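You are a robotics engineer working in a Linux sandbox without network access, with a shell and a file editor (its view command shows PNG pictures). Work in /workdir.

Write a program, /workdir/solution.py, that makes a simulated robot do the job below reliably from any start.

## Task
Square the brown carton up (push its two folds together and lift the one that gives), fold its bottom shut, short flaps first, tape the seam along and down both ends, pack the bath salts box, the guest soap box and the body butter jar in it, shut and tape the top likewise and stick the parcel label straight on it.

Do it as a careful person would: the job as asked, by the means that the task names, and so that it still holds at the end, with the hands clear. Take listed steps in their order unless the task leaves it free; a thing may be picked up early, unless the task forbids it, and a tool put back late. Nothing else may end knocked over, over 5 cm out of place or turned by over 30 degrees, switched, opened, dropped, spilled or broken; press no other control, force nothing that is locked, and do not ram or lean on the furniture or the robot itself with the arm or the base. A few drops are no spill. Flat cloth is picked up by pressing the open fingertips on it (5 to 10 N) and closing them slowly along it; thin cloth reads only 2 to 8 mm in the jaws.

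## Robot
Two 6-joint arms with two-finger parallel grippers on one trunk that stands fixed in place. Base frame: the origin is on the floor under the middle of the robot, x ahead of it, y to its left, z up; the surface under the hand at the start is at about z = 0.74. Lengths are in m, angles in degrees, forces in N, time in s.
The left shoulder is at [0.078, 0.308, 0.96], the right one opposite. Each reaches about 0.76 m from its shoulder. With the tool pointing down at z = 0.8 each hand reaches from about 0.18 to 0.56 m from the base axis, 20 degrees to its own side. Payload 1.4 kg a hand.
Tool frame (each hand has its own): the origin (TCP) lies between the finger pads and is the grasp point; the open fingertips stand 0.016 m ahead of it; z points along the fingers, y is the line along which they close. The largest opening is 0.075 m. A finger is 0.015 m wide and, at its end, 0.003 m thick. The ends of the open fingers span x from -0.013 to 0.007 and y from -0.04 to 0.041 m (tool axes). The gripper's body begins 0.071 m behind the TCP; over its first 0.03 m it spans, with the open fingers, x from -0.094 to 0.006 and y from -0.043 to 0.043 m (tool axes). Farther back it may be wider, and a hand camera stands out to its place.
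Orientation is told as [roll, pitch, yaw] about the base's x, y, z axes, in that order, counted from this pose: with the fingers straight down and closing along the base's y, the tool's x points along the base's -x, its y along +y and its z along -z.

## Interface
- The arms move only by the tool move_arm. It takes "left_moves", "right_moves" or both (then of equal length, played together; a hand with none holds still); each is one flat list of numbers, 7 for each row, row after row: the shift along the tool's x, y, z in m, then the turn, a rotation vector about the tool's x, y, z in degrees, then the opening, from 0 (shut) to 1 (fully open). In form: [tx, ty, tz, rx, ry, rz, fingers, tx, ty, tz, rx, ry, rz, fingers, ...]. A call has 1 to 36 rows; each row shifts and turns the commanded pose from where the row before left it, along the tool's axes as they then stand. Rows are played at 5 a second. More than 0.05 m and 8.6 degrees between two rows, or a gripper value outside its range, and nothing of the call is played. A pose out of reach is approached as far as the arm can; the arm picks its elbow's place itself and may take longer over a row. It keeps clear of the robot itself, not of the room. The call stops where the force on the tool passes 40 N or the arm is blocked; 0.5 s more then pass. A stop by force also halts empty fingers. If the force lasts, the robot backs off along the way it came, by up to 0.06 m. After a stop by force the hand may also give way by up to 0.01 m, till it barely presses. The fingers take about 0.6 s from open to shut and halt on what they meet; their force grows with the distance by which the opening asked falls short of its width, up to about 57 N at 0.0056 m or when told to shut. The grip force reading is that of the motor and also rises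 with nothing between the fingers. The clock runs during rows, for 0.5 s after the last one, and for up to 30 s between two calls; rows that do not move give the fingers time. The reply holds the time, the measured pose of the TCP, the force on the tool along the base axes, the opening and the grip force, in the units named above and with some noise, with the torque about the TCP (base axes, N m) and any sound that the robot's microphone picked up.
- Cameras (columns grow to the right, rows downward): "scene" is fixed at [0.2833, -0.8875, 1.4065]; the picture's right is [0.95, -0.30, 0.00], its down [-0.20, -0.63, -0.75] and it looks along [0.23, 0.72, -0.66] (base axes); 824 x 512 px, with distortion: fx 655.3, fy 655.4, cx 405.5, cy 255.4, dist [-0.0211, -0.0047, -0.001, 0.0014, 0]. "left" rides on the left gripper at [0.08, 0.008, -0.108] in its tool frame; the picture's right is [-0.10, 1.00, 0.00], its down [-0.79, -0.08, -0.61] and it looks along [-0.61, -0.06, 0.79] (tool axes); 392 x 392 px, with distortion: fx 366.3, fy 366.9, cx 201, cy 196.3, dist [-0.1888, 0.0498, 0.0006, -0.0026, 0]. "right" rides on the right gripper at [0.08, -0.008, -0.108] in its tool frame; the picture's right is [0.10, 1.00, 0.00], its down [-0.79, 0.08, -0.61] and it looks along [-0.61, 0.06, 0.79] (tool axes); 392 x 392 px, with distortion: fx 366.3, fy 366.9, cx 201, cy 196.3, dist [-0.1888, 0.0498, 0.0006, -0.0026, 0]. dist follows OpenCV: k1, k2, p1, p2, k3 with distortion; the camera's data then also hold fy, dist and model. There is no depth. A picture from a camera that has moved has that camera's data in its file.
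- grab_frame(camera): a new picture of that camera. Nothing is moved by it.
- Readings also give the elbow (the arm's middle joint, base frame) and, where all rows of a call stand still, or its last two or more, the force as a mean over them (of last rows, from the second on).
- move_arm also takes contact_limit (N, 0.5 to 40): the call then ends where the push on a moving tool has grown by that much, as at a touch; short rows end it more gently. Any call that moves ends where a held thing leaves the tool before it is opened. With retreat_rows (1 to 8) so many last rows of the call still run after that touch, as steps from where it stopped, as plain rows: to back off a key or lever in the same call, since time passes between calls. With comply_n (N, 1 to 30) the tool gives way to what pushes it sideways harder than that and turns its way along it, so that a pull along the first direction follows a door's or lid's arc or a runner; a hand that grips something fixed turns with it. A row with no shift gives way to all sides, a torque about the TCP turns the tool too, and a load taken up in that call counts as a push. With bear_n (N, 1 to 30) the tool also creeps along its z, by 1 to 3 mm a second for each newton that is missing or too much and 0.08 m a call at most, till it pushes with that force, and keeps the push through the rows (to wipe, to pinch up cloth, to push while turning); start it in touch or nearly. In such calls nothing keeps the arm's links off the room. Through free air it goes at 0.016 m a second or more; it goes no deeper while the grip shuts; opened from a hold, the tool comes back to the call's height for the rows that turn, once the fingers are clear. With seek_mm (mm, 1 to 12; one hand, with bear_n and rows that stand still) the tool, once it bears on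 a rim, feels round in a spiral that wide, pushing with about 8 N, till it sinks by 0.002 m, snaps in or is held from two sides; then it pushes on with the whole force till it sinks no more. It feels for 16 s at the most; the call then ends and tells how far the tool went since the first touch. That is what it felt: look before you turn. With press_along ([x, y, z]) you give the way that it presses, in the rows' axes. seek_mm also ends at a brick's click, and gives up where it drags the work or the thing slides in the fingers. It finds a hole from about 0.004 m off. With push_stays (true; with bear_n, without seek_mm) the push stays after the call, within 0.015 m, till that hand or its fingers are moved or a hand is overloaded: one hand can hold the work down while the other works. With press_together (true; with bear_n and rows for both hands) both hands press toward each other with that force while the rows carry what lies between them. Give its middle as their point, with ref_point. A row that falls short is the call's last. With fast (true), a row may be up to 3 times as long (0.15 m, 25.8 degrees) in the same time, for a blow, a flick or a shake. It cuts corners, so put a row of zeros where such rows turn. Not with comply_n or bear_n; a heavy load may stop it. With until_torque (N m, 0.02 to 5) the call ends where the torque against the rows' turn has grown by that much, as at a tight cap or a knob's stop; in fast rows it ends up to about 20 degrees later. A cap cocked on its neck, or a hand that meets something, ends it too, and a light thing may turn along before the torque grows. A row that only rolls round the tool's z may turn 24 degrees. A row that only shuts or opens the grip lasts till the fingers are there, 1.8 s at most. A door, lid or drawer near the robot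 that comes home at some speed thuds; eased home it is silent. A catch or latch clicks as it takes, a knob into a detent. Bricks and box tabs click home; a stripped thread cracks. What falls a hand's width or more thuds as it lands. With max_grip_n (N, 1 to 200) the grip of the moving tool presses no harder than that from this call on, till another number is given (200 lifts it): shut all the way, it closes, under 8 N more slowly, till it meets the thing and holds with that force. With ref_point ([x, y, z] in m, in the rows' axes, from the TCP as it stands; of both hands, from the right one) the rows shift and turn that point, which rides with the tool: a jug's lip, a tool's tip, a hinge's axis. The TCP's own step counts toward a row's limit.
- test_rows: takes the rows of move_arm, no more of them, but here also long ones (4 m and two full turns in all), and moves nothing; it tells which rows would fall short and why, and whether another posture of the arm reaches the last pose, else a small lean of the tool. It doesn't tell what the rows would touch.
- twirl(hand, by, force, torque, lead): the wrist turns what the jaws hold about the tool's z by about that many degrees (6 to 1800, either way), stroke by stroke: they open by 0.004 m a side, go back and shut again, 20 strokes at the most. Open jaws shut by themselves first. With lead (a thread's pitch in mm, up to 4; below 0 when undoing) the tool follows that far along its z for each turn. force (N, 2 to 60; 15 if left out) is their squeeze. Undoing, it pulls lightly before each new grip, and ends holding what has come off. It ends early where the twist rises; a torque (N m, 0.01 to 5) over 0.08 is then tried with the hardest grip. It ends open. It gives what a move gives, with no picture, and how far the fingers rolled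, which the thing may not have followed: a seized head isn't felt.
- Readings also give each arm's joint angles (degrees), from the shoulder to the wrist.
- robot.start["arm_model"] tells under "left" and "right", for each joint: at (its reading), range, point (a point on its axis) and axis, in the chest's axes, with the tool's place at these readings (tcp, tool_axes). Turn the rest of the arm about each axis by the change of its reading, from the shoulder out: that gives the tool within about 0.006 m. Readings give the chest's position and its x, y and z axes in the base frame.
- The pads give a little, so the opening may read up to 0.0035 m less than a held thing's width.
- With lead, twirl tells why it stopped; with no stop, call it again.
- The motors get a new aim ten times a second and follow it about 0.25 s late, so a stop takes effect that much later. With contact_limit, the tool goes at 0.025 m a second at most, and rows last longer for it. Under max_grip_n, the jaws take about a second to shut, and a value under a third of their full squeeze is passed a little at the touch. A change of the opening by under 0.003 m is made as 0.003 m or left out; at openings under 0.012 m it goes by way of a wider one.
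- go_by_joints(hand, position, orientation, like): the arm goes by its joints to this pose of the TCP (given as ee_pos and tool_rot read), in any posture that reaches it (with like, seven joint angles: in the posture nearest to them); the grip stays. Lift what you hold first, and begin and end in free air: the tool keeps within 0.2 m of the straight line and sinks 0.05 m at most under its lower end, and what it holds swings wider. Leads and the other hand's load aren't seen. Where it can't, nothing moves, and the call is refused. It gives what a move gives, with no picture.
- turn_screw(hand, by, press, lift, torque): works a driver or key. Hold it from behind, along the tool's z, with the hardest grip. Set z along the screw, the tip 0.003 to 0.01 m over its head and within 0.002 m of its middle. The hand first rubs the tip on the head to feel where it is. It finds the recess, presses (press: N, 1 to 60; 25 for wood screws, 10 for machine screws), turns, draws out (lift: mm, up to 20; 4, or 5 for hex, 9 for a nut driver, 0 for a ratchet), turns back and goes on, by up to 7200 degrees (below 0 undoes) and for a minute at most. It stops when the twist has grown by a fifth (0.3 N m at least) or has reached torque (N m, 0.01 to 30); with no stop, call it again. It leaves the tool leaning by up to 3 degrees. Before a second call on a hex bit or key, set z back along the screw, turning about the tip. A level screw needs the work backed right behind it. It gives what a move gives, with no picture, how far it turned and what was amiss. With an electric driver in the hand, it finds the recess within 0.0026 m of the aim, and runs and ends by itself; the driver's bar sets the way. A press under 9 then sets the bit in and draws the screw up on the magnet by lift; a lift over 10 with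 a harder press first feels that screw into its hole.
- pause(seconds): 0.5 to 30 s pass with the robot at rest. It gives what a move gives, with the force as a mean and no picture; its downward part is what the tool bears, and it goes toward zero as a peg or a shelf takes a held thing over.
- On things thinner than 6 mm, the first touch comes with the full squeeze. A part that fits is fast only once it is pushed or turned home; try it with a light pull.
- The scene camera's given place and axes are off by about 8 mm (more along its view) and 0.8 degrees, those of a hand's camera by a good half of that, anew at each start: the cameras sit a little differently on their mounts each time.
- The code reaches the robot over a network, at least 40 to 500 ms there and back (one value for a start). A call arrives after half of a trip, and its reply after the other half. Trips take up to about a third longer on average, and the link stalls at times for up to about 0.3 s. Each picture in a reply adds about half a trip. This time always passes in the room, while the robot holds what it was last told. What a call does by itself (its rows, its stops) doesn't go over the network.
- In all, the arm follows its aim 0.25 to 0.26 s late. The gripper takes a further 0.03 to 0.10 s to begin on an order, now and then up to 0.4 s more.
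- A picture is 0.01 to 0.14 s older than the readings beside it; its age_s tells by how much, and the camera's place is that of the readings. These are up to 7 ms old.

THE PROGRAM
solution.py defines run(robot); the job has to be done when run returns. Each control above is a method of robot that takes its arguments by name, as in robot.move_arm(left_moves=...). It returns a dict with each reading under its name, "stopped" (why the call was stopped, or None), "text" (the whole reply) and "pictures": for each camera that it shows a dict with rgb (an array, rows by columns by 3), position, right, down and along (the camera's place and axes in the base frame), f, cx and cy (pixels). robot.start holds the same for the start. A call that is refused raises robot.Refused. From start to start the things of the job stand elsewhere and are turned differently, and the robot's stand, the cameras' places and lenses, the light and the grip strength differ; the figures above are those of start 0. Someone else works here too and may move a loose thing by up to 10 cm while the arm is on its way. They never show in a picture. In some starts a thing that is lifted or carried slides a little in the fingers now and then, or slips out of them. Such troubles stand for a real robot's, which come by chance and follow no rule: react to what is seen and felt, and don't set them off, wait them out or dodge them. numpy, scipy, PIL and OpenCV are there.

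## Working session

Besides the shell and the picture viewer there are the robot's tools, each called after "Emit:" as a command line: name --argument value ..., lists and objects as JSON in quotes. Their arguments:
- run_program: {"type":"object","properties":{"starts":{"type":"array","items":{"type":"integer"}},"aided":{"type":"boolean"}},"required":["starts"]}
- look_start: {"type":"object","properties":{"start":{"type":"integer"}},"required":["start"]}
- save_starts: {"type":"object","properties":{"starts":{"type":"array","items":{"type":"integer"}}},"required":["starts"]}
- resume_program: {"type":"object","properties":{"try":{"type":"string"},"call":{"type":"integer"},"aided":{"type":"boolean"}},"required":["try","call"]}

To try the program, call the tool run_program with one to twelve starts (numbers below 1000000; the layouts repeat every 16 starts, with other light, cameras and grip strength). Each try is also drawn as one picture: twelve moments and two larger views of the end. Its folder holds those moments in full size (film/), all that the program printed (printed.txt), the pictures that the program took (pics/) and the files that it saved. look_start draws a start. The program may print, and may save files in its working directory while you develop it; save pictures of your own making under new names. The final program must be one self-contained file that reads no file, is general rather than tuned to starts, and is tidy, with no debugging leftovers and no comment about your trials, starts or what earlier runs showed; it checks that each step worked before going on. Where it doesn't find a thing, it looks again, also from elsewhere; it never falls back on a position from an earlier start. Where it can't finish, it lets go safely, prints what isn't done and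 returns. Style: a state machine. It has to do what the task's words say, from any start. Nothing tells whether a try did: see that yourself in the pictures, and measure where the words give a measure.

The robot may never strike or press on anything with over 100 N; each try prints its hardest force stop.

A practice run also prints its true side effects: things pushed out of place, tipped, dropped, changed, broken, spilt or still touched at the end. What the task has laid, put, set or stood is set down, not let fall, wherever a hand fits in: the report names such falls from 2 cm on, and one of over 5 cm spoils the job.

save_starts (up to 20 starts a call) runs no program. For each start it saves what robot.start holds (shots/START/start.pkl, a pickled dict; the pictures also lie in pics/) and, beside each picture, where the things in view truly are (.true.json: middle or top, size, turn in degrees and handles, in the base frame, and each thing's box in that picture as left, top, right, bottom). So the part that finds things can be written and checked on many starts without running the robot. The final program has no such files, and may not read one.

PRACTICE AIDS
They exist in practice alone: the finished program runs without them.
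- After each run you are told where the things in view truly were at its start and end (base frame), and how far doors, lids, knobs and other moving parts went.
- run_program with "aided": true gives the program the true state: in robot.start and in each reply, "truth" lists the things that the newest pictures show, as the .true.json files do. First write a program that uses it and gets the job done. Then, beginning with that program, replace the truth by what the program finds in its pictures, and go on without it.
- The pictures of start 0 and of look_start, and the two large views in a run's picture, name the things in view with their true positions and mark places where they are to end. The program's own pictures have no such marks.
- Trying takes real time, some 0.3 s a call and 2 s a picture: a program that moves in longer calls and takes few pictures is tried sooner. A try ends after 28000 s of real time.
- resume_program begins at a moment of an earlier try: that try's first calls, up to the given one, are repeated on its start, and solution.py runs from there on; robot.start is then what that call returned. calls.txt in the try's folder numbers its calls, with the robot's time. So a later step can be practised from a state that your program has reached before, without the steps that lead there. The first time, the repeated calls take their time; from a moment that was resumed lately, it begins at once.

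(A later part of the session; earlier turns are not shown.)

```bash
cd /workdir && cat p/d_vision.py p/e_things.py
```

```text
# ---------------------------------------------------------------- fitting shapes to pictures

COLOURS = {  # hue and its spread, range of saturation, range of value
    'white': (0, 180, 0, 0.17, 0.62, 1),
    'paper': (0, 180, 0, 0.24, 0.45, 1),
    'dark': (0, 180, 0, 1, 0, 0.42),
    'teal': (180, 17, 0.28, 1, 0.2, 1),
    'purple': (274, 24, 0.2, 1, 0.2, 1),
    'pink': (340, 35, 0.14, 1, 0.12, 1),
    'green': (121, 41, 0.09, 0.45, 0.15, 0.85),
    'blue': (218, 20, 0.25, 1, 0.2, 1),
}


class Shape:
    """Edges (pairs of ends), boxes that hide what lies behind them, and (colour, points) on the faces."""

    def __init__(self, edges=(), solids=(), spots=()):
        self.edges, self.solids, self.spots = np.reshape(edges, (-1, 2, 3)), list(solids), list(spots)

    def __add__(self, other):
        return Shape(np.concatenate([self.edges, other.edges]), self.solids + other.solids, self.spots + other.spots)

    def moved(self, p, R):
        return Shape(self.edges @ R.T + p, [Box(p + R @ b.centre, R @ b.axes, b.half) for b in self.solids],
                     [(colour, points @ R.T + p) for colour, points in self.spots])

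    def placed(self, x, y, yaw):
        return self.moved(np.array([x, y, 0]), rot(yaw * UP))

    def samples(self, spacing):
        """For points along the edges: which edge, and how far along it."""
        lengths = np.linalg.norm(self.edges[:, 1] - self.edges[:, 0], axis=1)
        counts = np.ceil(lengths / spacing).astype(int)
        which = np.repeat(np.arange(len(counts)), counts)
        return which, (np.arange(len(which)) - np.repeat(np.cumsum(counts) - counts, counts) + 0.5) / counts[which]

    def points(self, which, shares):
        return self.edges[which, 0] + shares[:, None] * (self.edges[which, 1] - self.edges[which, 0])

    def hides(self, eye, points):
        hidden = np.zeros(len(points), bool)
        for box in self.solids:
            start, rays = (eye - box.centre) @ box.axes, (points - eye) @ box.axes + 1e-9
            crossings = (np.array([-1, 1])[:, None, None] * np.maximum(box.half - 0.0008, 2e-4) - start) / rays
            enters, leaves = crossings.min(0).max(1), crossings.max(0).min(1)
            hidden |= (enters < leaves) & (enters < 0.998) & (leaves > 0)
        return hidden


class View:
    def __init__(self, picture, eye, axes):
        self.picture, self.eye, self.axes = picture, eye, axes
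        self.rgb = cv2.GaussianBlur(np.asarray(picture['rgb'], np.float32), (0, 0), 0.7)
        self.tone = np.sqrt(self.rgb + 10)
        self.free = np.zeros(self.rgb.shape[:2], np.uint8)
        self.free[3:-3, 3:-3] = 1
        self.maps = {}

    def project(self, points, pose=None):
        eye, axes = pose or (self.eye, self.axes)
        local, lens = (points - eye) @ axes, self.picture
        x, y = (local[..., i] / np.maximum(local[..., 2], 1e-3) for i in (0, 1))
        k1, k2, p1, p2 = lens['dist'][:4]
        r2 = np.minimum(x * x + y * y, 1.2)
        k = 1 + k1 * r2 + k2 * r2 * r2
        return np.stack([lens['cx'] + lens['f'] * (x * k + 2 * p1 * x * y + p2 * (r2 + 2 * x * x)),
                         lens['cy'] + lens['fy'] * (y * k + 2 * p2 * x * y + p1 * (r2 + 2 * y * y))], -1)

    def cover(self, points, radius):
        """Leave out the part of the picture that this convex piece of the robot takes up."""
        points = np.concatenate([points + share * (points[:, None] - points) for share in (0, 0.25, 0.5)]).reshape(-1, 3)
        local = (points - self.eye) @ self.axes
        ahead = (local[:, 2] > 0.025) & (np.abs(local[:, :2]).max(1) < 1.3 * local[:, 2])
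        if ahead.any():
            ring = np.array([heading(a) for a in range(0, 360, 45)]) @ self.axes.T
            pixels = self.project((points[ahead, None] + radius * ring).reshape(-1, 3))
            cv2.fillConvexPoly(self.free, cv2.convexHull(pixels.astype(np.int32)), 0)

    def lookup(self, image, pixels):
        columns, rows = (np.clip(pixels[..., i] + 0.5, 0, image.shape[1 - i] - 1).astype(int) for i in (0, 1))
        return image[rows, columns]

    def evidence(self, kind, blur):
        """A colour's map, or for 'edge' one whose complex values hold twice the gradient's angle."""
        if (kind, blur) not in self.maps:
            if kind == 'edge':
                gx, gy = (cv2.Sobel(self.tone, cv2.CV_32F, *order) / 8 for order in ((1, 0), (0, 1)))
                image = np.dstack([(gx * gx - gy * gy).sum(2), 2 * (gx * gy).sum(2)])
                image /= np.linalg.norm(image, axis=2, keepdims=True) + 0.1
                image *= self.free[..., None]
                image = cv2.GaussianBlur(image, (0, 0), blur) - cv2.GaussianBlur(image, (0, 0), 4 * blur)
                image = (image[..., 0] + 1j * image[..., 1]) * math.hypot(1, blur / 1.2)
            else:
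                hue, spread, palest, fullest, darkest, lightest = COLOURS[kind]
                h, s, v = cv2.split(cv2.cvtColor(np.minimum(self.rgb / 255, 1), cv2.COLOR_RGB2HSV))
                image = (np.abs(wrap(h - hue)) <= spread) & (palest <= s) & (s <= fullest) & (darkest <= v) & (v <= lightest)
                image = cv2.GaussianBlur(image.astype(np.float32), (0, 0), blur) - 0.35
            self.maps[kind, blur] = image * self.free
        return self.maps[kind, blur]

    def seen_edges(self, shape, spacing):
        which, shares = shape.samples(spacing)
        keep = ~shape.hides(self.eye, shape.points(which, shares))
        which, shares = which[keep], shares[keep]
        points = shape.points(which, shares)
        along = self.project(shape.points(which, shares + 0.01)) - self.project(points)
        return which, shares, points, along / (np.linalg.norm(along, axis=1, keepdims=True) + 1e-9)

    def score(self, shape, shifts, step):
        """How well the shape fits the picture when moved by each of the shifts."""
        _, _, points, along = self.seen_edges(shape, max(2 * step, 0.008))
        blur = max(1, round(0.5 * step * self.picture['f'] / norm(shape.edges.mean((0, 1)) - self.eye)))
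        found = self.lookup(self.evidence('edge', blur), self.project(points + shifts[:, None]))
        total = -(found @ (along[:, 0] - 1j * along[:, 1]) ** 2).real * max(2 * step, 0.008) / 0.01
        for colour, spots in shape.spots:
            spots = spots[~shape.hides(self.eye, spots)]
            found = self.lookup(self.evidence(colour, blur), self.project(spots + shifts[:, None]))
            total += found.sum(1) * (0.6 if colour in ('white', 'dark') else 2)
        return total

    def colours(self, shape):
        """For each of the shape's spots that shows: whether it has its colour."""
        found = [self.lookup(self.evidence(colour, 1), self.project(spots[~shape.hides(self.eye, spots)]))
                 for colour, spots in shape.spots]
        return [value > 0 for values in found for value in values if value]

    def match(self, shape, reach):
        """The picture's edge next to each visible point of the shape's edges, sought `reach` pixels across it."""
        which, shares, points, along = self.seen_edges(shape, 0.005)
        pixels = self.project(points)
        keep = self.lookup(self.free, pixels) > 0
        which, shares, pixels, along = which[keep], shares[keep], pixels[keep], along[keep]
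        across, offsets = along[:, ::-1] * [1, -1], np.arange(-reach - 1.25, reach + 1.3, 0.25)
        if not keep.any():
            return which, shares, pixels, across, np.zeros(0, bool)
        lines = pixels[:, None] + offsets[:, None] * across[:, None]
        profile = sum(cv2.remap(self.tone, (lines + k * along[:, None]).astype(np.float32), None, cv2.INTER_LINEAR)
                      for k in (-2, 0, 2)) / 3
        slope, offsets = np.linalg.norm(profile[:, 8:] - profile[:, :-8], axis=-1), offsets[5:-5]
        peaks = slope[:, 1:-1] * (slope[:, 1:-1] >= np.maximum(slope[:, 2:], slope[:, :-2]))
        best = (np.sqrt(peaks) * np.exp(-0.5 * (offsets / reach) ** 2)).argmax(1)
        return which, shares, pixels + offsets[best, None] * across, across, peaks[np.arange(len(best)), best] > 0.45


def grid(reach, step, depth=0):
    steps = np.arange(-round(reach / step), round(reach / step) + 1) * step
    return np.array([(x, y, z) for x in steps for y in steps for z in (steps if depth else [0])])


def near(likely, errors):
    return lambda x: (x - likely) / errors


def adjust(model, x, prior, matches, tolerances):
    """Change x so that the edges of model(x) = (shape, views' poses) fall on their matches and prior(x) stays small."""
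    def misses(x):
        shape, poses = model(x)
        return np.concatenate([((view.project(shape.points(which, shares), pose) - pixels) * across)[strong].sum(1)
                               for (view, (which, shares, pixels, across, strong)), pose in zip(matches, poses)]
                              + [prior(x)])

    trust = np.concatenate([np.full(m[4].sum(), 30 / max(m[4].sum(), 60)) for _, m in matches])
    miss, change = misses(x), np.zeros(len(x))
    slopes = np.column_stack([(misses(x + step) - miss) / 1e-5 for step in 1e-5 * np.eye(len(x))])
    for tolerance in tolerances:
        weights = np.ones(len(miss))
        weights[:len(trust)] = trust / (1 + ((miss + slopes @ change)[:len(trust)] / tolerance) ** 2)
        change = -np.linalg.solve(slopes.T * weights @ slopes, slopes.T * weights @ miss)
    return x + change


def refine(model, x, prior, views, reaches=(5, 3, 2, 2)):
    """Match and adjust in turn. Gives x and the share of the edges that fit."""
    for reach in (*reaches, 0):
        shape, poses = model(x)
        for view, pose in zip(views, poses):
            view.eye, view.axes = pose
        matches = [(view, view.match(shape, reach or 1.5)) for view in views]
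        if reach:
            x = adjust(model, x, prior, matches, [reach, reach / 2, reach / 3, reach / 3])
    strong = np.concatenate([match[4] for _, match in matches])
    return x, strong.sum() / max(len(strong), 0.3 * len(shape.samples(0.005)[0]))


def search(make, views, centre, reach, others, step):
    """Places (x, y and one of `others`) of the shape make(place) round the centre, with their scores, best first."""
    shifts, found = grid(reach, step), []
    for other in others:
        shape = make(np.array([*centre[:2], *other], float))
        scores = sum(view.score(shape, shifts, step) for view in views)
        for _ in range(3):
            best = scores.argmax()
            found.append((scores[best], np.array([*(centre[:2] + shifts[best, :2]), *other], float)))
            scores[np.linalg.norm(shifts - shifts[best], axis=1) < 3.5 * step] = -np.inf
    return sorted(found, key=lambda pair: -pair[0])


def locate(make, views, centre, reach, others, errors, step=0.008, extra=Shape()):
    """The best place of a shape, and the share of its edges and of its colours that the pictures show there."""
    poses, results = [(view.eye, view.axes) for view in views], []
    for _, place in search(lambda x: make(x) + extra, views, centre, reach, others, step)[:4]:
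        place, share = refine(lambda x: (make(x) + extra, poses), place, near(place, errors), views)
        results.append((sum(view.score(make(place) + extra, np.zeros((1, 3)), 0.003)[0] for view in views), place, share))
    _, place, share = max(results, key=lambda result: result[0])
    colours = [right for view in views for right in view.colours(make(place))]
    return place, share, np.mean(colours) if colours else float(not make(place).spots)


# ---------------------------------------------------------------- what the things look like

TRAY_FLOOR, LABEL_HEIGHT = TABLE + 0.004, TABLE + 0.075
SIZES = {'salts': (0.12, 0.052, 0.038), 'soap': (0.078, 0.05, 0.03), 'jar': (0.05, 0.05, 0.04)}
LABEL = (0.114, 0.076)
LONG, SHORT, DEEP, FLAP, CARD = 0.24, 0.17, 0.101, 0.086, 0.004
FLAT_SKEW = 2.2


def chain(points):
    return list(zip(points, points[1:]))


def outline(length, width, z):
    return chain([(length * i / 2, width * j / 2, z) for i, j in ((1, 1), (-1, 1), (-1, -1), (1, -1), (1, 1))])


def circle(radius, z, count=16):
    return np.array([radius * heading(360 * i / count) + z * UP for i in range(count + 1)])


def dots(xs, ys, z):
    return np.array([(x, y, z) for x in xs for y in ys])


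def printed_box(size, colour):
    length, width, height = size
    top, xs = TRAY_FLOOR + height, length * np.linspace(-0.42, 0.42, 7)
    posts = [(a, (*a[:2], TRAY_FLOOR)) for a, _ in outline(length, width, top)]
    return Shape(outline(length, 0.7 * width, top) + posts, [Box([0, 0, top - height / 2], 0, np.divide(size, 2))],
                 [('white', dots(xs, width * np.array([-0.27, 0.27]), top)),
                  (colour, dots(xs, width * np.array([-0.43, 0.43]), top))])


def jar_shape():
    radius, top = SIZES['jar'][0] / 2, TRAY_FLOOR + SIZES['jar'][2]
    return Shape(chain(circle(radius, top)), [Box([0, 0, top - 0.02], yaw, [0.018, 0.018, 0.02]) for yaw in (0, 45)],
                 [('white', circle(0.02, top, 10)), ('pink', circle(radius, top - 0.024, 10))])


def label_shape():
    """The label on its feeder; it overhangs toward -x."""
    return Shape(outline(*LABEL, LABEL_HEIGHT), [Box([0.026, 0, TABLE + 0.036], 0, [0.059, 0.06, 0.036])],
                 [('white', dots(np.linspace(-0.05, 0.05, 6), (-0.033, 0, 0.033), LABEL_HEIGHT)),
                  ('dark', dots(np.linspace(-0.02, 0.07, 5), (-0.048, 0.048), LABEL_HEIGHT))])


def tray_shape():
    places = np.linspace(-0.09, 0.09, 7)
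    return Shape(outline(0.2, 0.21, TABLE + 0.011), [Box([0, 0, TABLE], 0, [0.1, 0.105, 0.004])],
                 [('green', dots(places, places, TRAY_FLOOR))])


def fingers_shape():
    """The open fingers' outline as the hand's camera sees it, in tool axes."""
    line = FINGER + [0, 0.0375, 0]
    return Shape(chain(line) + chain(line * [1, -1, 1]))


def gun_shape():
    """The tape gun on its side, from the middle of its handle."""
    hub, roller = np.array([0.1244, 0.027, TABLE + 0.0557]), np.array([0.2303, -0.034, TABLE + 0.055])
    edges = outline(0.129, 0.017, TABLE + 0.047) + outline(0.129, 0.017, TABLE + 0.011)
    edges += chain(hub + circle(0.0542, 0, 24)) + chain(hub + circle(0.0378, 0, 24)) + chain(roller + circle(0.0125, 0, 12))
    solids = [Box([0, 0, TABLE + 0.029], 0, [0.0645, 0.0085, 0.018]), Box(roller - 0.027 * UP, 0, [0.012, 0.012, 0.027]),
              *(Box(hub - 0.027 * UP, yaw, [0.05, 0.021, 0.027]) for yaw in (0, 45, 90, 135))]
    return Shape(edges, solids, [('blue', dots(np.linspace(-0.055, 0.055, 20), [0], TABLE + 0.047)),
                                 ('blue', hub + circle(0.028, 0, 10)), ('dark', roller + circle(0.005, 0, 4))])


def leaflet_shape(lean=27):
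    """The leaflet's board, from the middle of its foot; it leans toward +x."""
    board = Shape(outline(0.297, 0.42, 0), [Box([0, 0, -0.06], 0, [0.148, 0.21, 0.06])],
                  [('paper', dots((-0.14, 0.14), np.linspace(-0.2, 0.2, 11), 0)),
                   ('paper', dots(np.linspace(-0.1, 0.1, 5), (-0.203, 0.203), 0))])
    R = rot([0, lean - 90, 0])
    return board.moved(TABLE * UP + 0.1485 * R[:, 0], R)


class Carton:
    """The carton's pose and folds. Its own axes: u along the long walls, v across them, w through the tube.

    Walls and their upper flaps are numbered 0 (at -v), 1 (at +u), 2 (at +v) and 3 (at -u); `lower` is the angle of the
    other four flaps. A lying carton rests on wall 0 and is placed by that wall's middle.
    """

    def __init__(self, x, y, yaw, skew=90.0, flaps=(0, 0, 0, 0), lower=0, lying=False):
        self.yaw, self.skew, self.flaps, self.lower, self.lying = yaw, skew, np.array(flaps, float), lower, lying
        self.u, self.v = heading(yaw), UP if lying else heading(yaw + 90)
        self.axes = np.column_stack([self.u, self.v, cross(self.u, self.v)])
        self.place = np.array([x, y, TABLE])
        self.slant = cosd(skew) * self.u + sind(skew) * self.v
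        self.middle = self.place + (CARD * UP + SHORT / 2 * self.slant if lying
                                    else (DEEP / 2 + (CARD / 2 if lower else FLAP)) * UP)
        self.rim = self.middle + DEEP / 2 * self.axes[:, 2]

    def wall(self, i):
        """A wall's middle, its axes (along, outward, through the tube), its length and its depth."""
        along, side = (self.u, self.slant, -self.u, -self.slant)[i], (-self.slant, self.u, self.slant, -self.u)[i]
        out = cross(along, self.axes[:, 2])
        return (self.middle + side * (SHORT, LONG)[i % 2] / 2 + out * CARD / 2, np.column_stack([along, out, self.axes[:, 2]]),
                (LONG, SHORT)[i % 2], DEEP - 2 * CARD * (i % 2))

    def on_flap(self, i, angle, radius, along=0.0):
        """A point on the outer face of upper flap i, were it folded by this angle."""
        middle, axes, _, depth = self.wall(i)
        return middle + axes @ ([along, 0, depth / 2] + rot([angle, 0, 0]) @ [0, CARD / 2, radius])

    def panels(self):
        boxes = []
        for i in range(4):
            middle, axes, length, depth = self.wall(i)
            boxes.append(Box(middle, axes, [length / 2, CARD / 2, depth / 2]))
            for end, angle in ((1, self.flaps[i]), (-1, self.lower)):
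                bent = axes * [1, 1, end] @ rot([angle, 0, 0])
                boxes.append(Box(middle + end * depth / 2 * axes[:, 2] + FLAP / 2 * bent[:, 2], bent,
                                 [length / 2 - 0.003, CARD / 2, FLAP / 2]))
        return boxes

    def bulk(self):
        """One box round it all."""
        corners = (self.shape().edges.reshape(-1, 3) - self.middle) @ self.axes
        low, high = corners.min(0), corners.max(0)
        return Box(self.middle + self.axes @ (low + high) / 2, self.axes, (high - low) / 2)

    def shape(self):
        boxes = self.panels()
        return Shape(np.concatenate([box.centre + (PANEL_EDGES[:6 if i % 3 else 8] * box.half) @ box.axes.T
                                     for i, box in enumerate(boxes)]), boxes)


PANEL_EDGES = np.array([[(a[0], face, a[1]), (b[0], face, b[1])] for a, b in chain([(1, -1), (1, 1), (-1, 1), (-1, -1), (1, -1)])
                        for face in (-1, 1)])
SHAPES = {'salts': printed_box(SIZES['salts'], 'teal'), 'soap': printed_box(SIZES['soap'], 'purple'), 'jar': jar_shape(),
          'label': label_shape(), 'tray': tray_shape(), 'gun': gun_shape(), 'leaflet': leaflet_shape(),
          'flat': Carton(0, 0, 0, skew=FLAT_SKEW, lying=True).shape()}
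```

```bash
cd /workdir && cat p/f_eyes.py p/g_survey.py p/z_job.py p/dev.py
```

```text
# ---------------------------------------------------------------- looking

USUAL_POSTURES = np.array([(20.0, 20, 85, 70, 90, 0), (45.0, 45, 70, 45, 90, 0), (-10.0, 30, 90, 55, 90, 0)])


def picture_pose(picture):
    left, _, right = np.linalg.svd(np.column_stack([picture[key] for key in ('right', 'down', 'along')]))
    return np.array(picture['position'], float), left @ right


class Eyes:
    def __init__(self, hands):
        self.hands, self.random = hands, np.random.default_rng(0)
        self.scene = self.given = picture_pose(hands.robot.start['pictures']['scene'])
        self.mounts, self.errors = {}, np.zeros(2 * ARM_ERRORS + 6)
        for arm in (hands.left, hands.right):
            (eye, axes), (p, R) = picture_pose(hands.robot.start['pictures'][arm.name]), arm.reading
            self.mounts[arm] = (R.T @ (eye - p), R.T @ axes)

    def camera(self, arm, p, R):
        return p + R @ self.mounts[arm][0], R @ self.mounts[arm][1]

    def view(self, arm=None):
        """A new picture from this arm's camera, or from the scene camera."""
        name = arm.name if arm else 'scene'
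        picture = self.hands.robot.grab_frame(camera=name)['pictures'][name]
        view = View(picture, *(self.camera(arm, arm.p, arm.R) if arm else self.scene))
        view.arm, view.joints = arm, arm and arm.joints
        for each in (self.hands.left, self.hands.right):
            parts = arm_parts(each.side, each.p, each.R, each.width / 0.075)
            for points, radius in parts[:3] if each is arm else parts:
                view.cover(points, radius + (0 if each is arm else 0.008))
        return view

    def viewpoints(self, arm, target, boxes, distances=(0.33, 0.5), lowest=45):
        """Rows of joint angles at which the arm is clear and its camera has the target above the fingertips."""
        count = 6000
        turns = self.random.uniform((0, 0, 0), (360, 90 - lowest, 360), (count, 3))
        axes = Rotation.from_euler('ZYZ', turns, degrees=True).as_matrix() @ DOWN
        eyes = target - axes @ unit([0, -0.1, 1]) * self.random.uniform(*distances, (count, 1))
        R = axes @ self.mounts[arm][1].T
        joints = inverse(arm.side, eyes - R @ self.mounts[arm][0], R)
        joints = joints[slack(joints).min(1) > 9][:400]
        return joints[clearance(arm.side, joints, arm.shape(1.0), boxes, self.hands.other(arm).balls()).min(1) > 0.035]

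    def go_to(self, arm, joints, boxes):
        places, axes, _ = forward(arm.side, joints)
        self.hands.travel(arm, [(places[0], axes[0], 1.0)], boxes)
        arm.idle = True

    def look(self, target, boxes, arms, spread=(0.1, 0.12, 0.05), **options):
        """Pictures from the scene camera and from these hands, which go where they hide little of the target."""
        points, eyes = target + grid(1, 1, depth=True) * spread, [self.scene[0]]
        for arm in arms:
            rows = self.viewpoints(arm, target, boxes, **options)
            if not len(rows):
                continue
            cost = np.linalg.norm((rows - arm.joints) * JOINT_WEIGHTS, axis=1) + 4 * np.maximum(rows[:, 0] - 25, 0)
            cost += 400 * sum(shadow(arm.side, rows, eye, points) for eye in eyes)
            other = self.hands.other(arm)
            if len(eyes) > 1 or len(arms) == 1:
                cost += [400 * shadow(other.side, other.joints, self.camera(arm, p, R)[0], points)[0]
                         for p, R in zip(*forward(arm.side, rows)[:2])]
            self.go_to(arm, rows[cost.argmin()], boxes)
            eyes.append(self.camera(arm, arm.p, arm.R)[0])
        self.hands.wait(0.5)
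        return [self.view(arm) for arm in (None, *arms)]

    def views_round(self, arm, targets, boxes, **options):
        """One picture of each target, from postures that differ as much as they can."""
        chosen, views = [], []
        for target in targets:
            rows = self.viewpoints(arm, target, boxes, **options)
            if len(rows):
                gaps = [np.linalg.norm((rows - other) * JOINT_WEIGHTS, axis=1) for other in chosen or [arm.joints]]
                chosen.append(rows[np.min(gaps, 0).argmax() if chosen else gaps[0].argmin()])
        while chosen:
            joints = chosen.pop(np.linalg.norm((chosen - arm.joints) * JOINT_WEIGHTS, axis=1).argmin())
            self.go_to(arm, joints, boxes)
            self.hands.wait(0.5)
            views.append(self.view(arm))
        return views

    def fit_mount(self, arm, views):
        """Place the camera on its hand by the fingers, which alone stay sharp in the mean of its pictures."""
        mean = View(dict(views[0].picture, rgb=np.mean([view.picture['rgb'] for view in views], 0)), *self.mounts[arm])
        shifts = grid(0.016, 0.002, depth=True)
        eye = mean.eye - shifts[mean.score(fingers_shape(), shifts, 0.002).argmax()]
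        eye, share = refine(lambda x: (fingers_shape(), [(x, mean.axes)]), eye, near(eye, 0.005), [mean])
        if share > 0.7:
            self.mounts[arm] = (eye, mean.axes)

    def calibrate(self, views, places, rough=False):
        """Fit the arms' errors, the scene camera and the things' places together, so that all pictures agree."""
        arms, names, given = (self.hands.left, self.hands.right), list(places), self.given

        def split(x):
            errors, scene, things = np.split(x, [2 * ARM_ERRORS, 2 * ARM_ERRORS + 6])
            return (dict(zip(arms, errors.reshape(2, -1))), (given[0] + 0.008 * scene[:3], given[1] @ rot(0.7 * scene[3:])),
                    dict(zip(names, things.reshape(-1, 3))))

        def model(x):
            errors, scene, things = split(x)
            return together(things), [self.camera(view.arm, *calibrated(view.arm.side, view.joints, errors[view.arm]))
                                      if view.arm else scene for view in views]

        def prior(x):
            """All errors are small, and those at the fingertips are some millimetres."""
            tips = [calibrated(arm.side, joints, errors)[0] - forward(arm.side, joints)[0][0]
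                    for arm, errors in split(x)[0].items() for joints in USUAL_POSTURES]
            return np.concatenate([x[:len(self.errors)], np.ravel(tips) / 0.008, stay(x[len(self.errors):])])

        x = np.concatenate([self.errors, *places.values()])
        stay = near(x[len(self.errors):], np.tile([0.03, 0.03, 8], len(names)))
        for view, pose in zip(views, model(x)[1]):
            view.eye, view.axes = pose
        if rough:
            matches = [(view, view.match(together({name: line_up(name, places[name], view) for name in names}), 6))
                       for view in views]
            for _ in range(2):
                x = adjust(model, x, prior, matches, [30, 15, 8, 4, 3, 3])
        x, share = refine(model, x, prior, views, (6, 4, 3) if rough else (5, 3, 2, 2))
        errors, self.scene, things = split(x)
        self.errors = x[:len(self.errors)]
        for arm in arms:
            arm.correct(errors[arm])
        places.update(things)
        return share


def together(places):
    return sum((SHAPES[name].placed(*place) for name, place in places.items()), Shape())


def line_up(name, place, view):
    """Where a thing shows in a picture whose camera is not calibrated yet; out of the way if it hardly shows."""
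    shape = SHAPES[name].placed(*place)
    if view.lookup(view.free, view.project(shape.edges[:, 0])).mean() < 0.3:
        return place + [0, 5, 0]
    return search(lambda x: SHAPES[name].placed(*x), [view], place, 0.066, place[2] + np.arange(-9, 10, 3)[:, None], 0.006)[0][1]


def showing(views, place, least=0.5):
    """The views that show the table round this place, the clearest first."""
    points = np.array([*place[:2], TABLE + 0.02]) + grid(0.1, 0.05)
    shares = {view: view.lookup(view.free, view.project(points)).mean() for view in views}
    return sorted((view for view in views if shares[view] > least), key=lambda view: -shares[view])


def find(name, views, centre, reach, step=0.008):
    yaws = {'jar': [0], 'label': range(-50, 51, 10), 'leaflet': range(-30, 31, 5), 'gun': range(-90, 91, 8),
            'flat': range(-135, -44, 3)}.get(name, range(0, 180, 10))
    return locate(lambda x: SHAPES[name].placed(*x), views, centre, reach, [[yaw] for yaw in yaws], (0.01, 0.01, 10), step)


# ---------------------------------------------------------------- the table and what stands on it

ITEMS = ('salts', 'soap', 'jar')
UNSEEN = [Box([0.55, 0, 0.76], 0, [0.35, 0.9, 0.08]), Box([0.85, -0.3, 0.85], 0, [0.24, 0.6, 0.17])]


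def on_table(place, height=0.0):
    return np.array([place[0], place[1], TABLE + height])


def plain(share, colours):
    """Whether a fit is good enough to be trusted."""
    return share + 0.5 * min(colours, 0.6) > 0.85


class Bench:
    """Where things stand: (x, y, yaw) by name, and the carton."""

    def __init__(self, hands, eyes):
        self.hands, self.eyes = hands, eyes
        self.places, self.homes, self.carton = {}, {}, None

    def boxes(self, *without):
        """What the arms have to keep clear of."""
        boxes = [Box(self.eyes.scene[0], 0, [0.06] * 3)]
        if not self.homes:
            return boxes + UNSEEN
        boxes += together({name: place for name, place in self.places.items() if name not in without}).solids
        boxes.append(Box(on_table(self.homes['leaflet']) + [0.3, -0.5, 0], 0, [0.27, 0.3, 0.13]))
        return boxes + ([] if 'carton' in without else [self.carton.bulk()])

    def work_place(self, room, nearest=0.45):
        """Where the carton's middle is `room` from the tray, as near to the arms as the table and the leaflet allow."""
        tray, leaflet = self.homes['tray'], self.homes['leaflet']
        y = SHAPES['tray'].placed(*tray).edges[..., 1].min() - room
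        foot = leaflet[0] - (y - leaflet[1]) * math.tan(math.radians(leaflet[2]))
        return np.array([min(max(nearest, tray[0] - 0.025), foot - 0.18), y])

    def seek(self, name, arm, centre, reach, views, step=0.012):
        """Find a thing in one of the pictures, or else in new ones from elsewhere."""
        for fresh in range(4):
            for view in views:
                place, *quality = find(name, [view], centre, reach, step)
                if plain(*quality):
                    return place
            target = on_table(centre) + fresh * 0.04 * heading(120 * fresh)
            views = self.eyes.views_round(arm, [target] * (1 + bool(fresh)), self.boxes(), distances=(0.42, 0.55), lowest=55)
        raise Trouble('the ' + name + ' was not found')

    def survey(self):
        """Find all things, and calibrate the arms and the cameras on them."""
        eyes, left, right, places = self.eyes, self.hands.left, self.hands.right, {}
        views = eyes.look(np.array([0.45, -0.12, TABLE]), self.boxes(), (right, left), spread=(0.12, 0.25, 0))
        places['flat'] = self.seek('flat', right, np.array([0.45, -0.15]), 0.3, views[:1])
        across = heading(places['flat'][2])
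        middle = on_table(places['flat']) + 0.085 * across
        places['tray'] = self.seek('tray', left, middle - 0.35 * across, 0.2, views[:1])
        targets = [on_table(places['tray'], 0.03) + [0.05, 0, 0], middle]
        views += eyes.views_round(right, [targets[0]] * 4 + [targets[1]] * 6, self.boxes())
        places['gun'] = self.seek('gun', right, middle + 0.31 * across - [0.05, 0, 0], 0.22, [])
        hub = on_table(places['gun'], 0.03) + 0.09 * heading(places['gun'][2])
        views += eyes.views_round(right, [hub] * 3, self.boxes(), distances=(0.3, 0.42), lowest=55)
        views += eyes.views_round(left, [targets[0]] * 6 + [targets[1]] * 4, self.boxes())
        for arm in (left, right):
            eyes.fit_mount(arm, [view for view in views if view.arm is arm])
        eyes.calibrate(views, places, rough=True)
        aside = {'tray': places.pop('tray')}
        for name, centre, reach in (*((item, aside['tray'], 0.14) for item in ITEMS),
                                    ('label', aside['tray'] + [0.17, 0, 0], 0.18)):
            places[name], *quality = find(name, showing(views, centre)[:6], centre, reach)
            if not plain(*quality):
                places[name] = self.seek(name, left, centre, reach + 0.08, [], 0.008)
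        if eyes.calibrate(views, places) < 0.6:
            raise Trouble('the pictures do not agree with each other')
        aside['tray'] = find('tray', showing(views, aside['tray'])[:6], aside['tray'], 0.02)[0]
        behind = middle + [0.27, 0, 0]
        aside['leaflet'] = find('leaflet', views[:1] + showing(views[1:], behind, 0.3)[:5], behind, 0.2, 0.012)[0]
        self.carton = Carton(*places.pop('flat'), skew=FLAT_SKEW, lying=True)
        self.places = {**places, **aside}
        self.homes = dict(self.places)


# ---------------------------------------------------------------- the job

class Job:
    def __init__(self, robot):
        self.hands = Hands(robot)
        self.eyes = Eyes(self.hands)
        self.bench = Bench(self.hands, self.eyes)


import pickle, builtins, time
np.set_printoptions(precision=4, suppress=True, linewidth=200)
def I(a): return '('+','.join(str(int(round(x))) for x in a)+')'
def log(*a):
    with open('log.txt','a') as f: builtins.print(*a,file=f)
class Spy:
    """dev wrapper: counts and records the calls"""
    def __init__(s,robot):
        s.robot=robot; s.auto=False; s.Refused=robot.Refused; s.start=robot.start; s.n=0; s.truth={}; s.hands=None; s.drift=None; s.state=None; s.t=0; s.note(s.start,'start',{})
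    def note(s,r,name,kw):
        for t in r.get('truth') or []: s.truth[t['name']]=dict(t,n=s.n)
        s.t=r.get('time',s.t)
        d={k:v for k,v in r.items() if k not in('pictures','arm_model')}
        d['pictures']={c:{k:v for k,v in p.items() if k!='rgb'} for c,p in (r.get('pictures') or {}).items()}
        if s.hands: d['cmd']={a.name:(a.command,a.goal) for a in (s.hands.left,s.hands.right)}
        pickle.dump(dict(d,n=s.n,call=name,kw=kw),open('obs.pkl','ab'))
        return r
    def __getattr__(s,name):
        def call(**kw):
            s.n+=1; r=s.note(getattr(s.robot,name)(**kw),name,kw)
            if name=='move_arm' and s.hands:
                extra=[l for l in r['text'].split('\n') if not l.startswith(('time','left_','right_','chest','left joints','right joints','stops so far'))]
                out=[]
                for a in (s.hands.left,s.hands.right):
                    if a.name+'_moves' in kw:
                        p=np.array(r[a.name+'_ee_pos']); a.read(r); out.append(f"{a.name[0].upper()}{I(a.tip()*1000)}e{I((a.p-a.goal[0])*1000)}f{I(a.force)}w{a.width*1000:.0f}")
                if s.auto: s.grab_frame(camera='scene')
                log(f'#{s.n}',*out,cstr(true_carton(s))+tilt_of(s) if s.drift is not None and 'brown carton back wall' in s.truth else '',' | '.join(extra).replace('the force on the tool passed its limit','F').replace('(the readings are from after the stop); the commanded pose is now the measured one','')[:200])
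            return r
        return call
    def mark(s,name,state):
        pickle.dump(dict(n=s.n,t=s.t,name=name,truth=s.truth,state=state),open(f'mark_{name}.pkl','wb')); log('MARK',name,s.n)
    def carton(s):
        T=s.truth; c=T.get('brown carton')
        if not c: return
        out=[f"{''.join(w[0] for w in n.split()[2:])}={t['now']:.0f}" for n,t in T.items() if n.startswith('brown carton ') and 'now' in t and abs(t['now'])>2.5]
        k=T.get('brown carton back wall',c)
        log('   carton',I((np.array(c['centre'])+k['centre'])*500),c.get('yaw'),c.get('tilt'),' '.join(sorted(out)))
TN={'salts':'bath salts box','soap':'guest soap box','jar':'body butter jar','label':'parcel label','tray':'toiletries tray','flat':'brown carton','gun':'blue tape gun','leaflet':'carton leaflet'}
def true_place(n,T):
    t=T[TN[n]]; return np.array([*(t['handles'][0]+.0055*heading(t['yaw']) if n=='gun' else t['centre'])[:2],t['yaw']+90*(n in('label','leaflet'))])
def errs(places,T): return ' '.join(f"{n}{I([*(1000*(p-true_place(n,T))[:2]),0 if n=='jar' else wrap(p[2]-true_place(n,T)[2],180)])}" if TN[n] in T and n!='leaflet' else f'{n}@{I(p*[1000,1000,1])}' for n,p in places.items())
def freeze(job):
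    h,e,b=job.hands,job.eyes,job.bench; keep=lambda o:{k:v for k,v in vars(o).items() if isinstance(v,(int,float,str,bool,dict,list,tuple,set,np.ndarray,type(None)))}
    return dict(arms={a.name:vars(a) for a in (h.left,h.right)},mounts={a.name:m for a,m in e.mounts.items()},scene=e.scene,errors=e.errors,given=e.given,
                bench=keep(b),carton=b.carton and vars(b.carton),job=keep(job),drift=getattr(h.robot,'drift',None) if isinstance(getattr(h.robot,'drift',None),np.ndarray) else None)
def thaw(job,s):
    h,e,b=job.hands,job.eyes,job.bench
    for a in (h.left,h.right): vars(a).update(s['arms'][a.name]); e.mounts[a]=s['mounts'][a.name]
    e.scene,e.errors,e.given=s['scene'],s['errors'],s['given']; vars(b).update(s['bench']); vars(job).update(s['job']); h.robot.drift=s['drift']
    b.carton=Carton(0,0,0); vars(b.carton).update(s['carton'])
def frame_drift(job):
    b,T=job.bench,job.hands.robot.truth; c=b.carton; P=dict(b.places,flat=np.array([*c.place[:2],c.yaw])); N=[n for n in P if n not in('leaflet','tray','gun') and TN[n] in T]+['flat']*2
    A=np.array([complex(*true_place(n,T)[:2]) for n in N]); B=np.array([complex(*P[n][:2]) for n in N]); r=((B-B.mean())*np.conj(A-A.mean())).sum(); r/=abs(r)
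    t=B.mean()-r*A.mean(); return np.array([t.real,t.imag,np.degrees(np.angle(r))])
def ours(spy,p): return rot(spy.drift[2]*UP)@np.array(p,float)+[*spy.drift[:2],0]
def true_carton(spy):
    T=spy.truth; c=T['brown carton']; f=ours(spy,c['centre']); yaw=wrap(c['yaw']+spy.drift[2]+90,180)-90; u=heading(yaw); v=heading(yaw+90)
    W={n:t for n,t in T.items() if n.startswith('brown carton ') and 'now' in t}; walls=[t for n,t in W.items() if n.endswith('wall')]; w=max(walls,key=lambda t:t['n'])
    skew=180-w['now'] if 'back' in w['name'] else w['now']; k=ours(spy,T['brown carton back wall']['centre']); d=k-f
    flaps=[t for n,t in W.items() if n.endswith('flap')]
    if abs(d[2])>.7*norm(d-u*(d@u)) and f[2]<.76 or f[2]>.89 or skew<25:
        low=f if f[2]<k[2] else k; C=Carton(*low[:2],yaw,skew,lying=True)
    else:
        d=d*np.sign(d@v); m=(f+k)/2; C=Carton(*m[:2],yaw,math.degrees(math.atan2((d@v)*.17/.174,d@u)),lower=90*(f[2]<.83))
    lower=[]
    for t in flaps:
        p=ours(spy,t['pivot'])
        if (p-C.middle)@C.axes[:,2]>0: C.flaps[np.argmin([norm(p-C.wall(i)[0]) for i in range(4)])]=t['now']
        else: lower.append(t['now'])
    if C.lying and lower and np.mean(lower)>45: C.lower=90
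    return C
def tilt_of(s):
    T=s.truth; d=np.array(T['brown carton back wall']['centre'])-T['brown carton']['centre']; v=heading(T['brown carton']['yaw']+90); v*=np.sign(v[0]); m=(np.array(T['brown carton back wall']['centre'])+T['brown carton']['centre'])/2
    return f" t{math.degrees(math.atan2(d@v,d[2])):.0f} z{m[2]*1000:.0f}"
def cstr(C): return f"{'lie' if C.lying else 'up' if C.lower else 'legs'}{I([*C.place[:2]*1000,C.yaw,C.skew])}{I(C.flaps)}"
def dev_look(bench,tag):
    spy=bench.hands.robot; h=bench.hands; h.wait(0.5); bench.carton=true_carton(spy); n0=spy.n
    bench.eyes.look(bench.carton.rim if not bench.carton.lying else bench.carton.middle,bench.boxes(),(h.right,h.left))
    bench.carton=true_carton(spy); log('LOOK',tag,cstr(bench.carton)); pickle.dump(dict(tag=tag,n=spy.n,carton=vars(bench.carton),places=bench.places),open('looks.pkl','ab'))
def start_job(robot):
    spy=Spy(robot)
    if MARK: spy.start=dict(spy.pause(seconds=0.5),pictures={c:dict(position=[0,0,0],right=[1,0,0],down=[0,1,0],along=[0,0,1]) for c in('scene','left','right')})
    job=Job(spy); spy.hands=job.hands; spy.drift=None
    if MARK:
        M=min(pickle.loads(bytes.fromhex(MARK)),key=lambda m:.01*abs(m['t']-spy.t)+100*sum(norm(m['state']['arms'][a]['reading'][0]-spy.start[a+'_ee_pos']) for a in('left','right')))
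        spy.truth.update({n:t for n,t in M['truth'].items() if n not in spy.truth}); thaw(job,M['state']); spy.n+=M['n']; return spy,job,M['name']
    job.bench.survey(); spy.drift=frame_drift(job); log('RES',errs(job.bench.places,spy.truth),spy.drift); spy.mark('survey',freeze(job)); return spy,job,'survey'
def run_steps(robot,steps,last=None):
    spy,job,name=start_job(robot); names=[n for n,_ in steps]
    for n,step in steps[names.index(name)+1 if name in names else 0:]:
        log('==',n); spy.auto=n in AUTO
        try: step(job.bench)
        except (Trouble,robot.Refused) as e: log('TROUBLE',n,e); spy.mark('trouble',freeze(job)); job.eyes.view(); return
        spy.mark(n,freeze(job))
        if n==last: break
```

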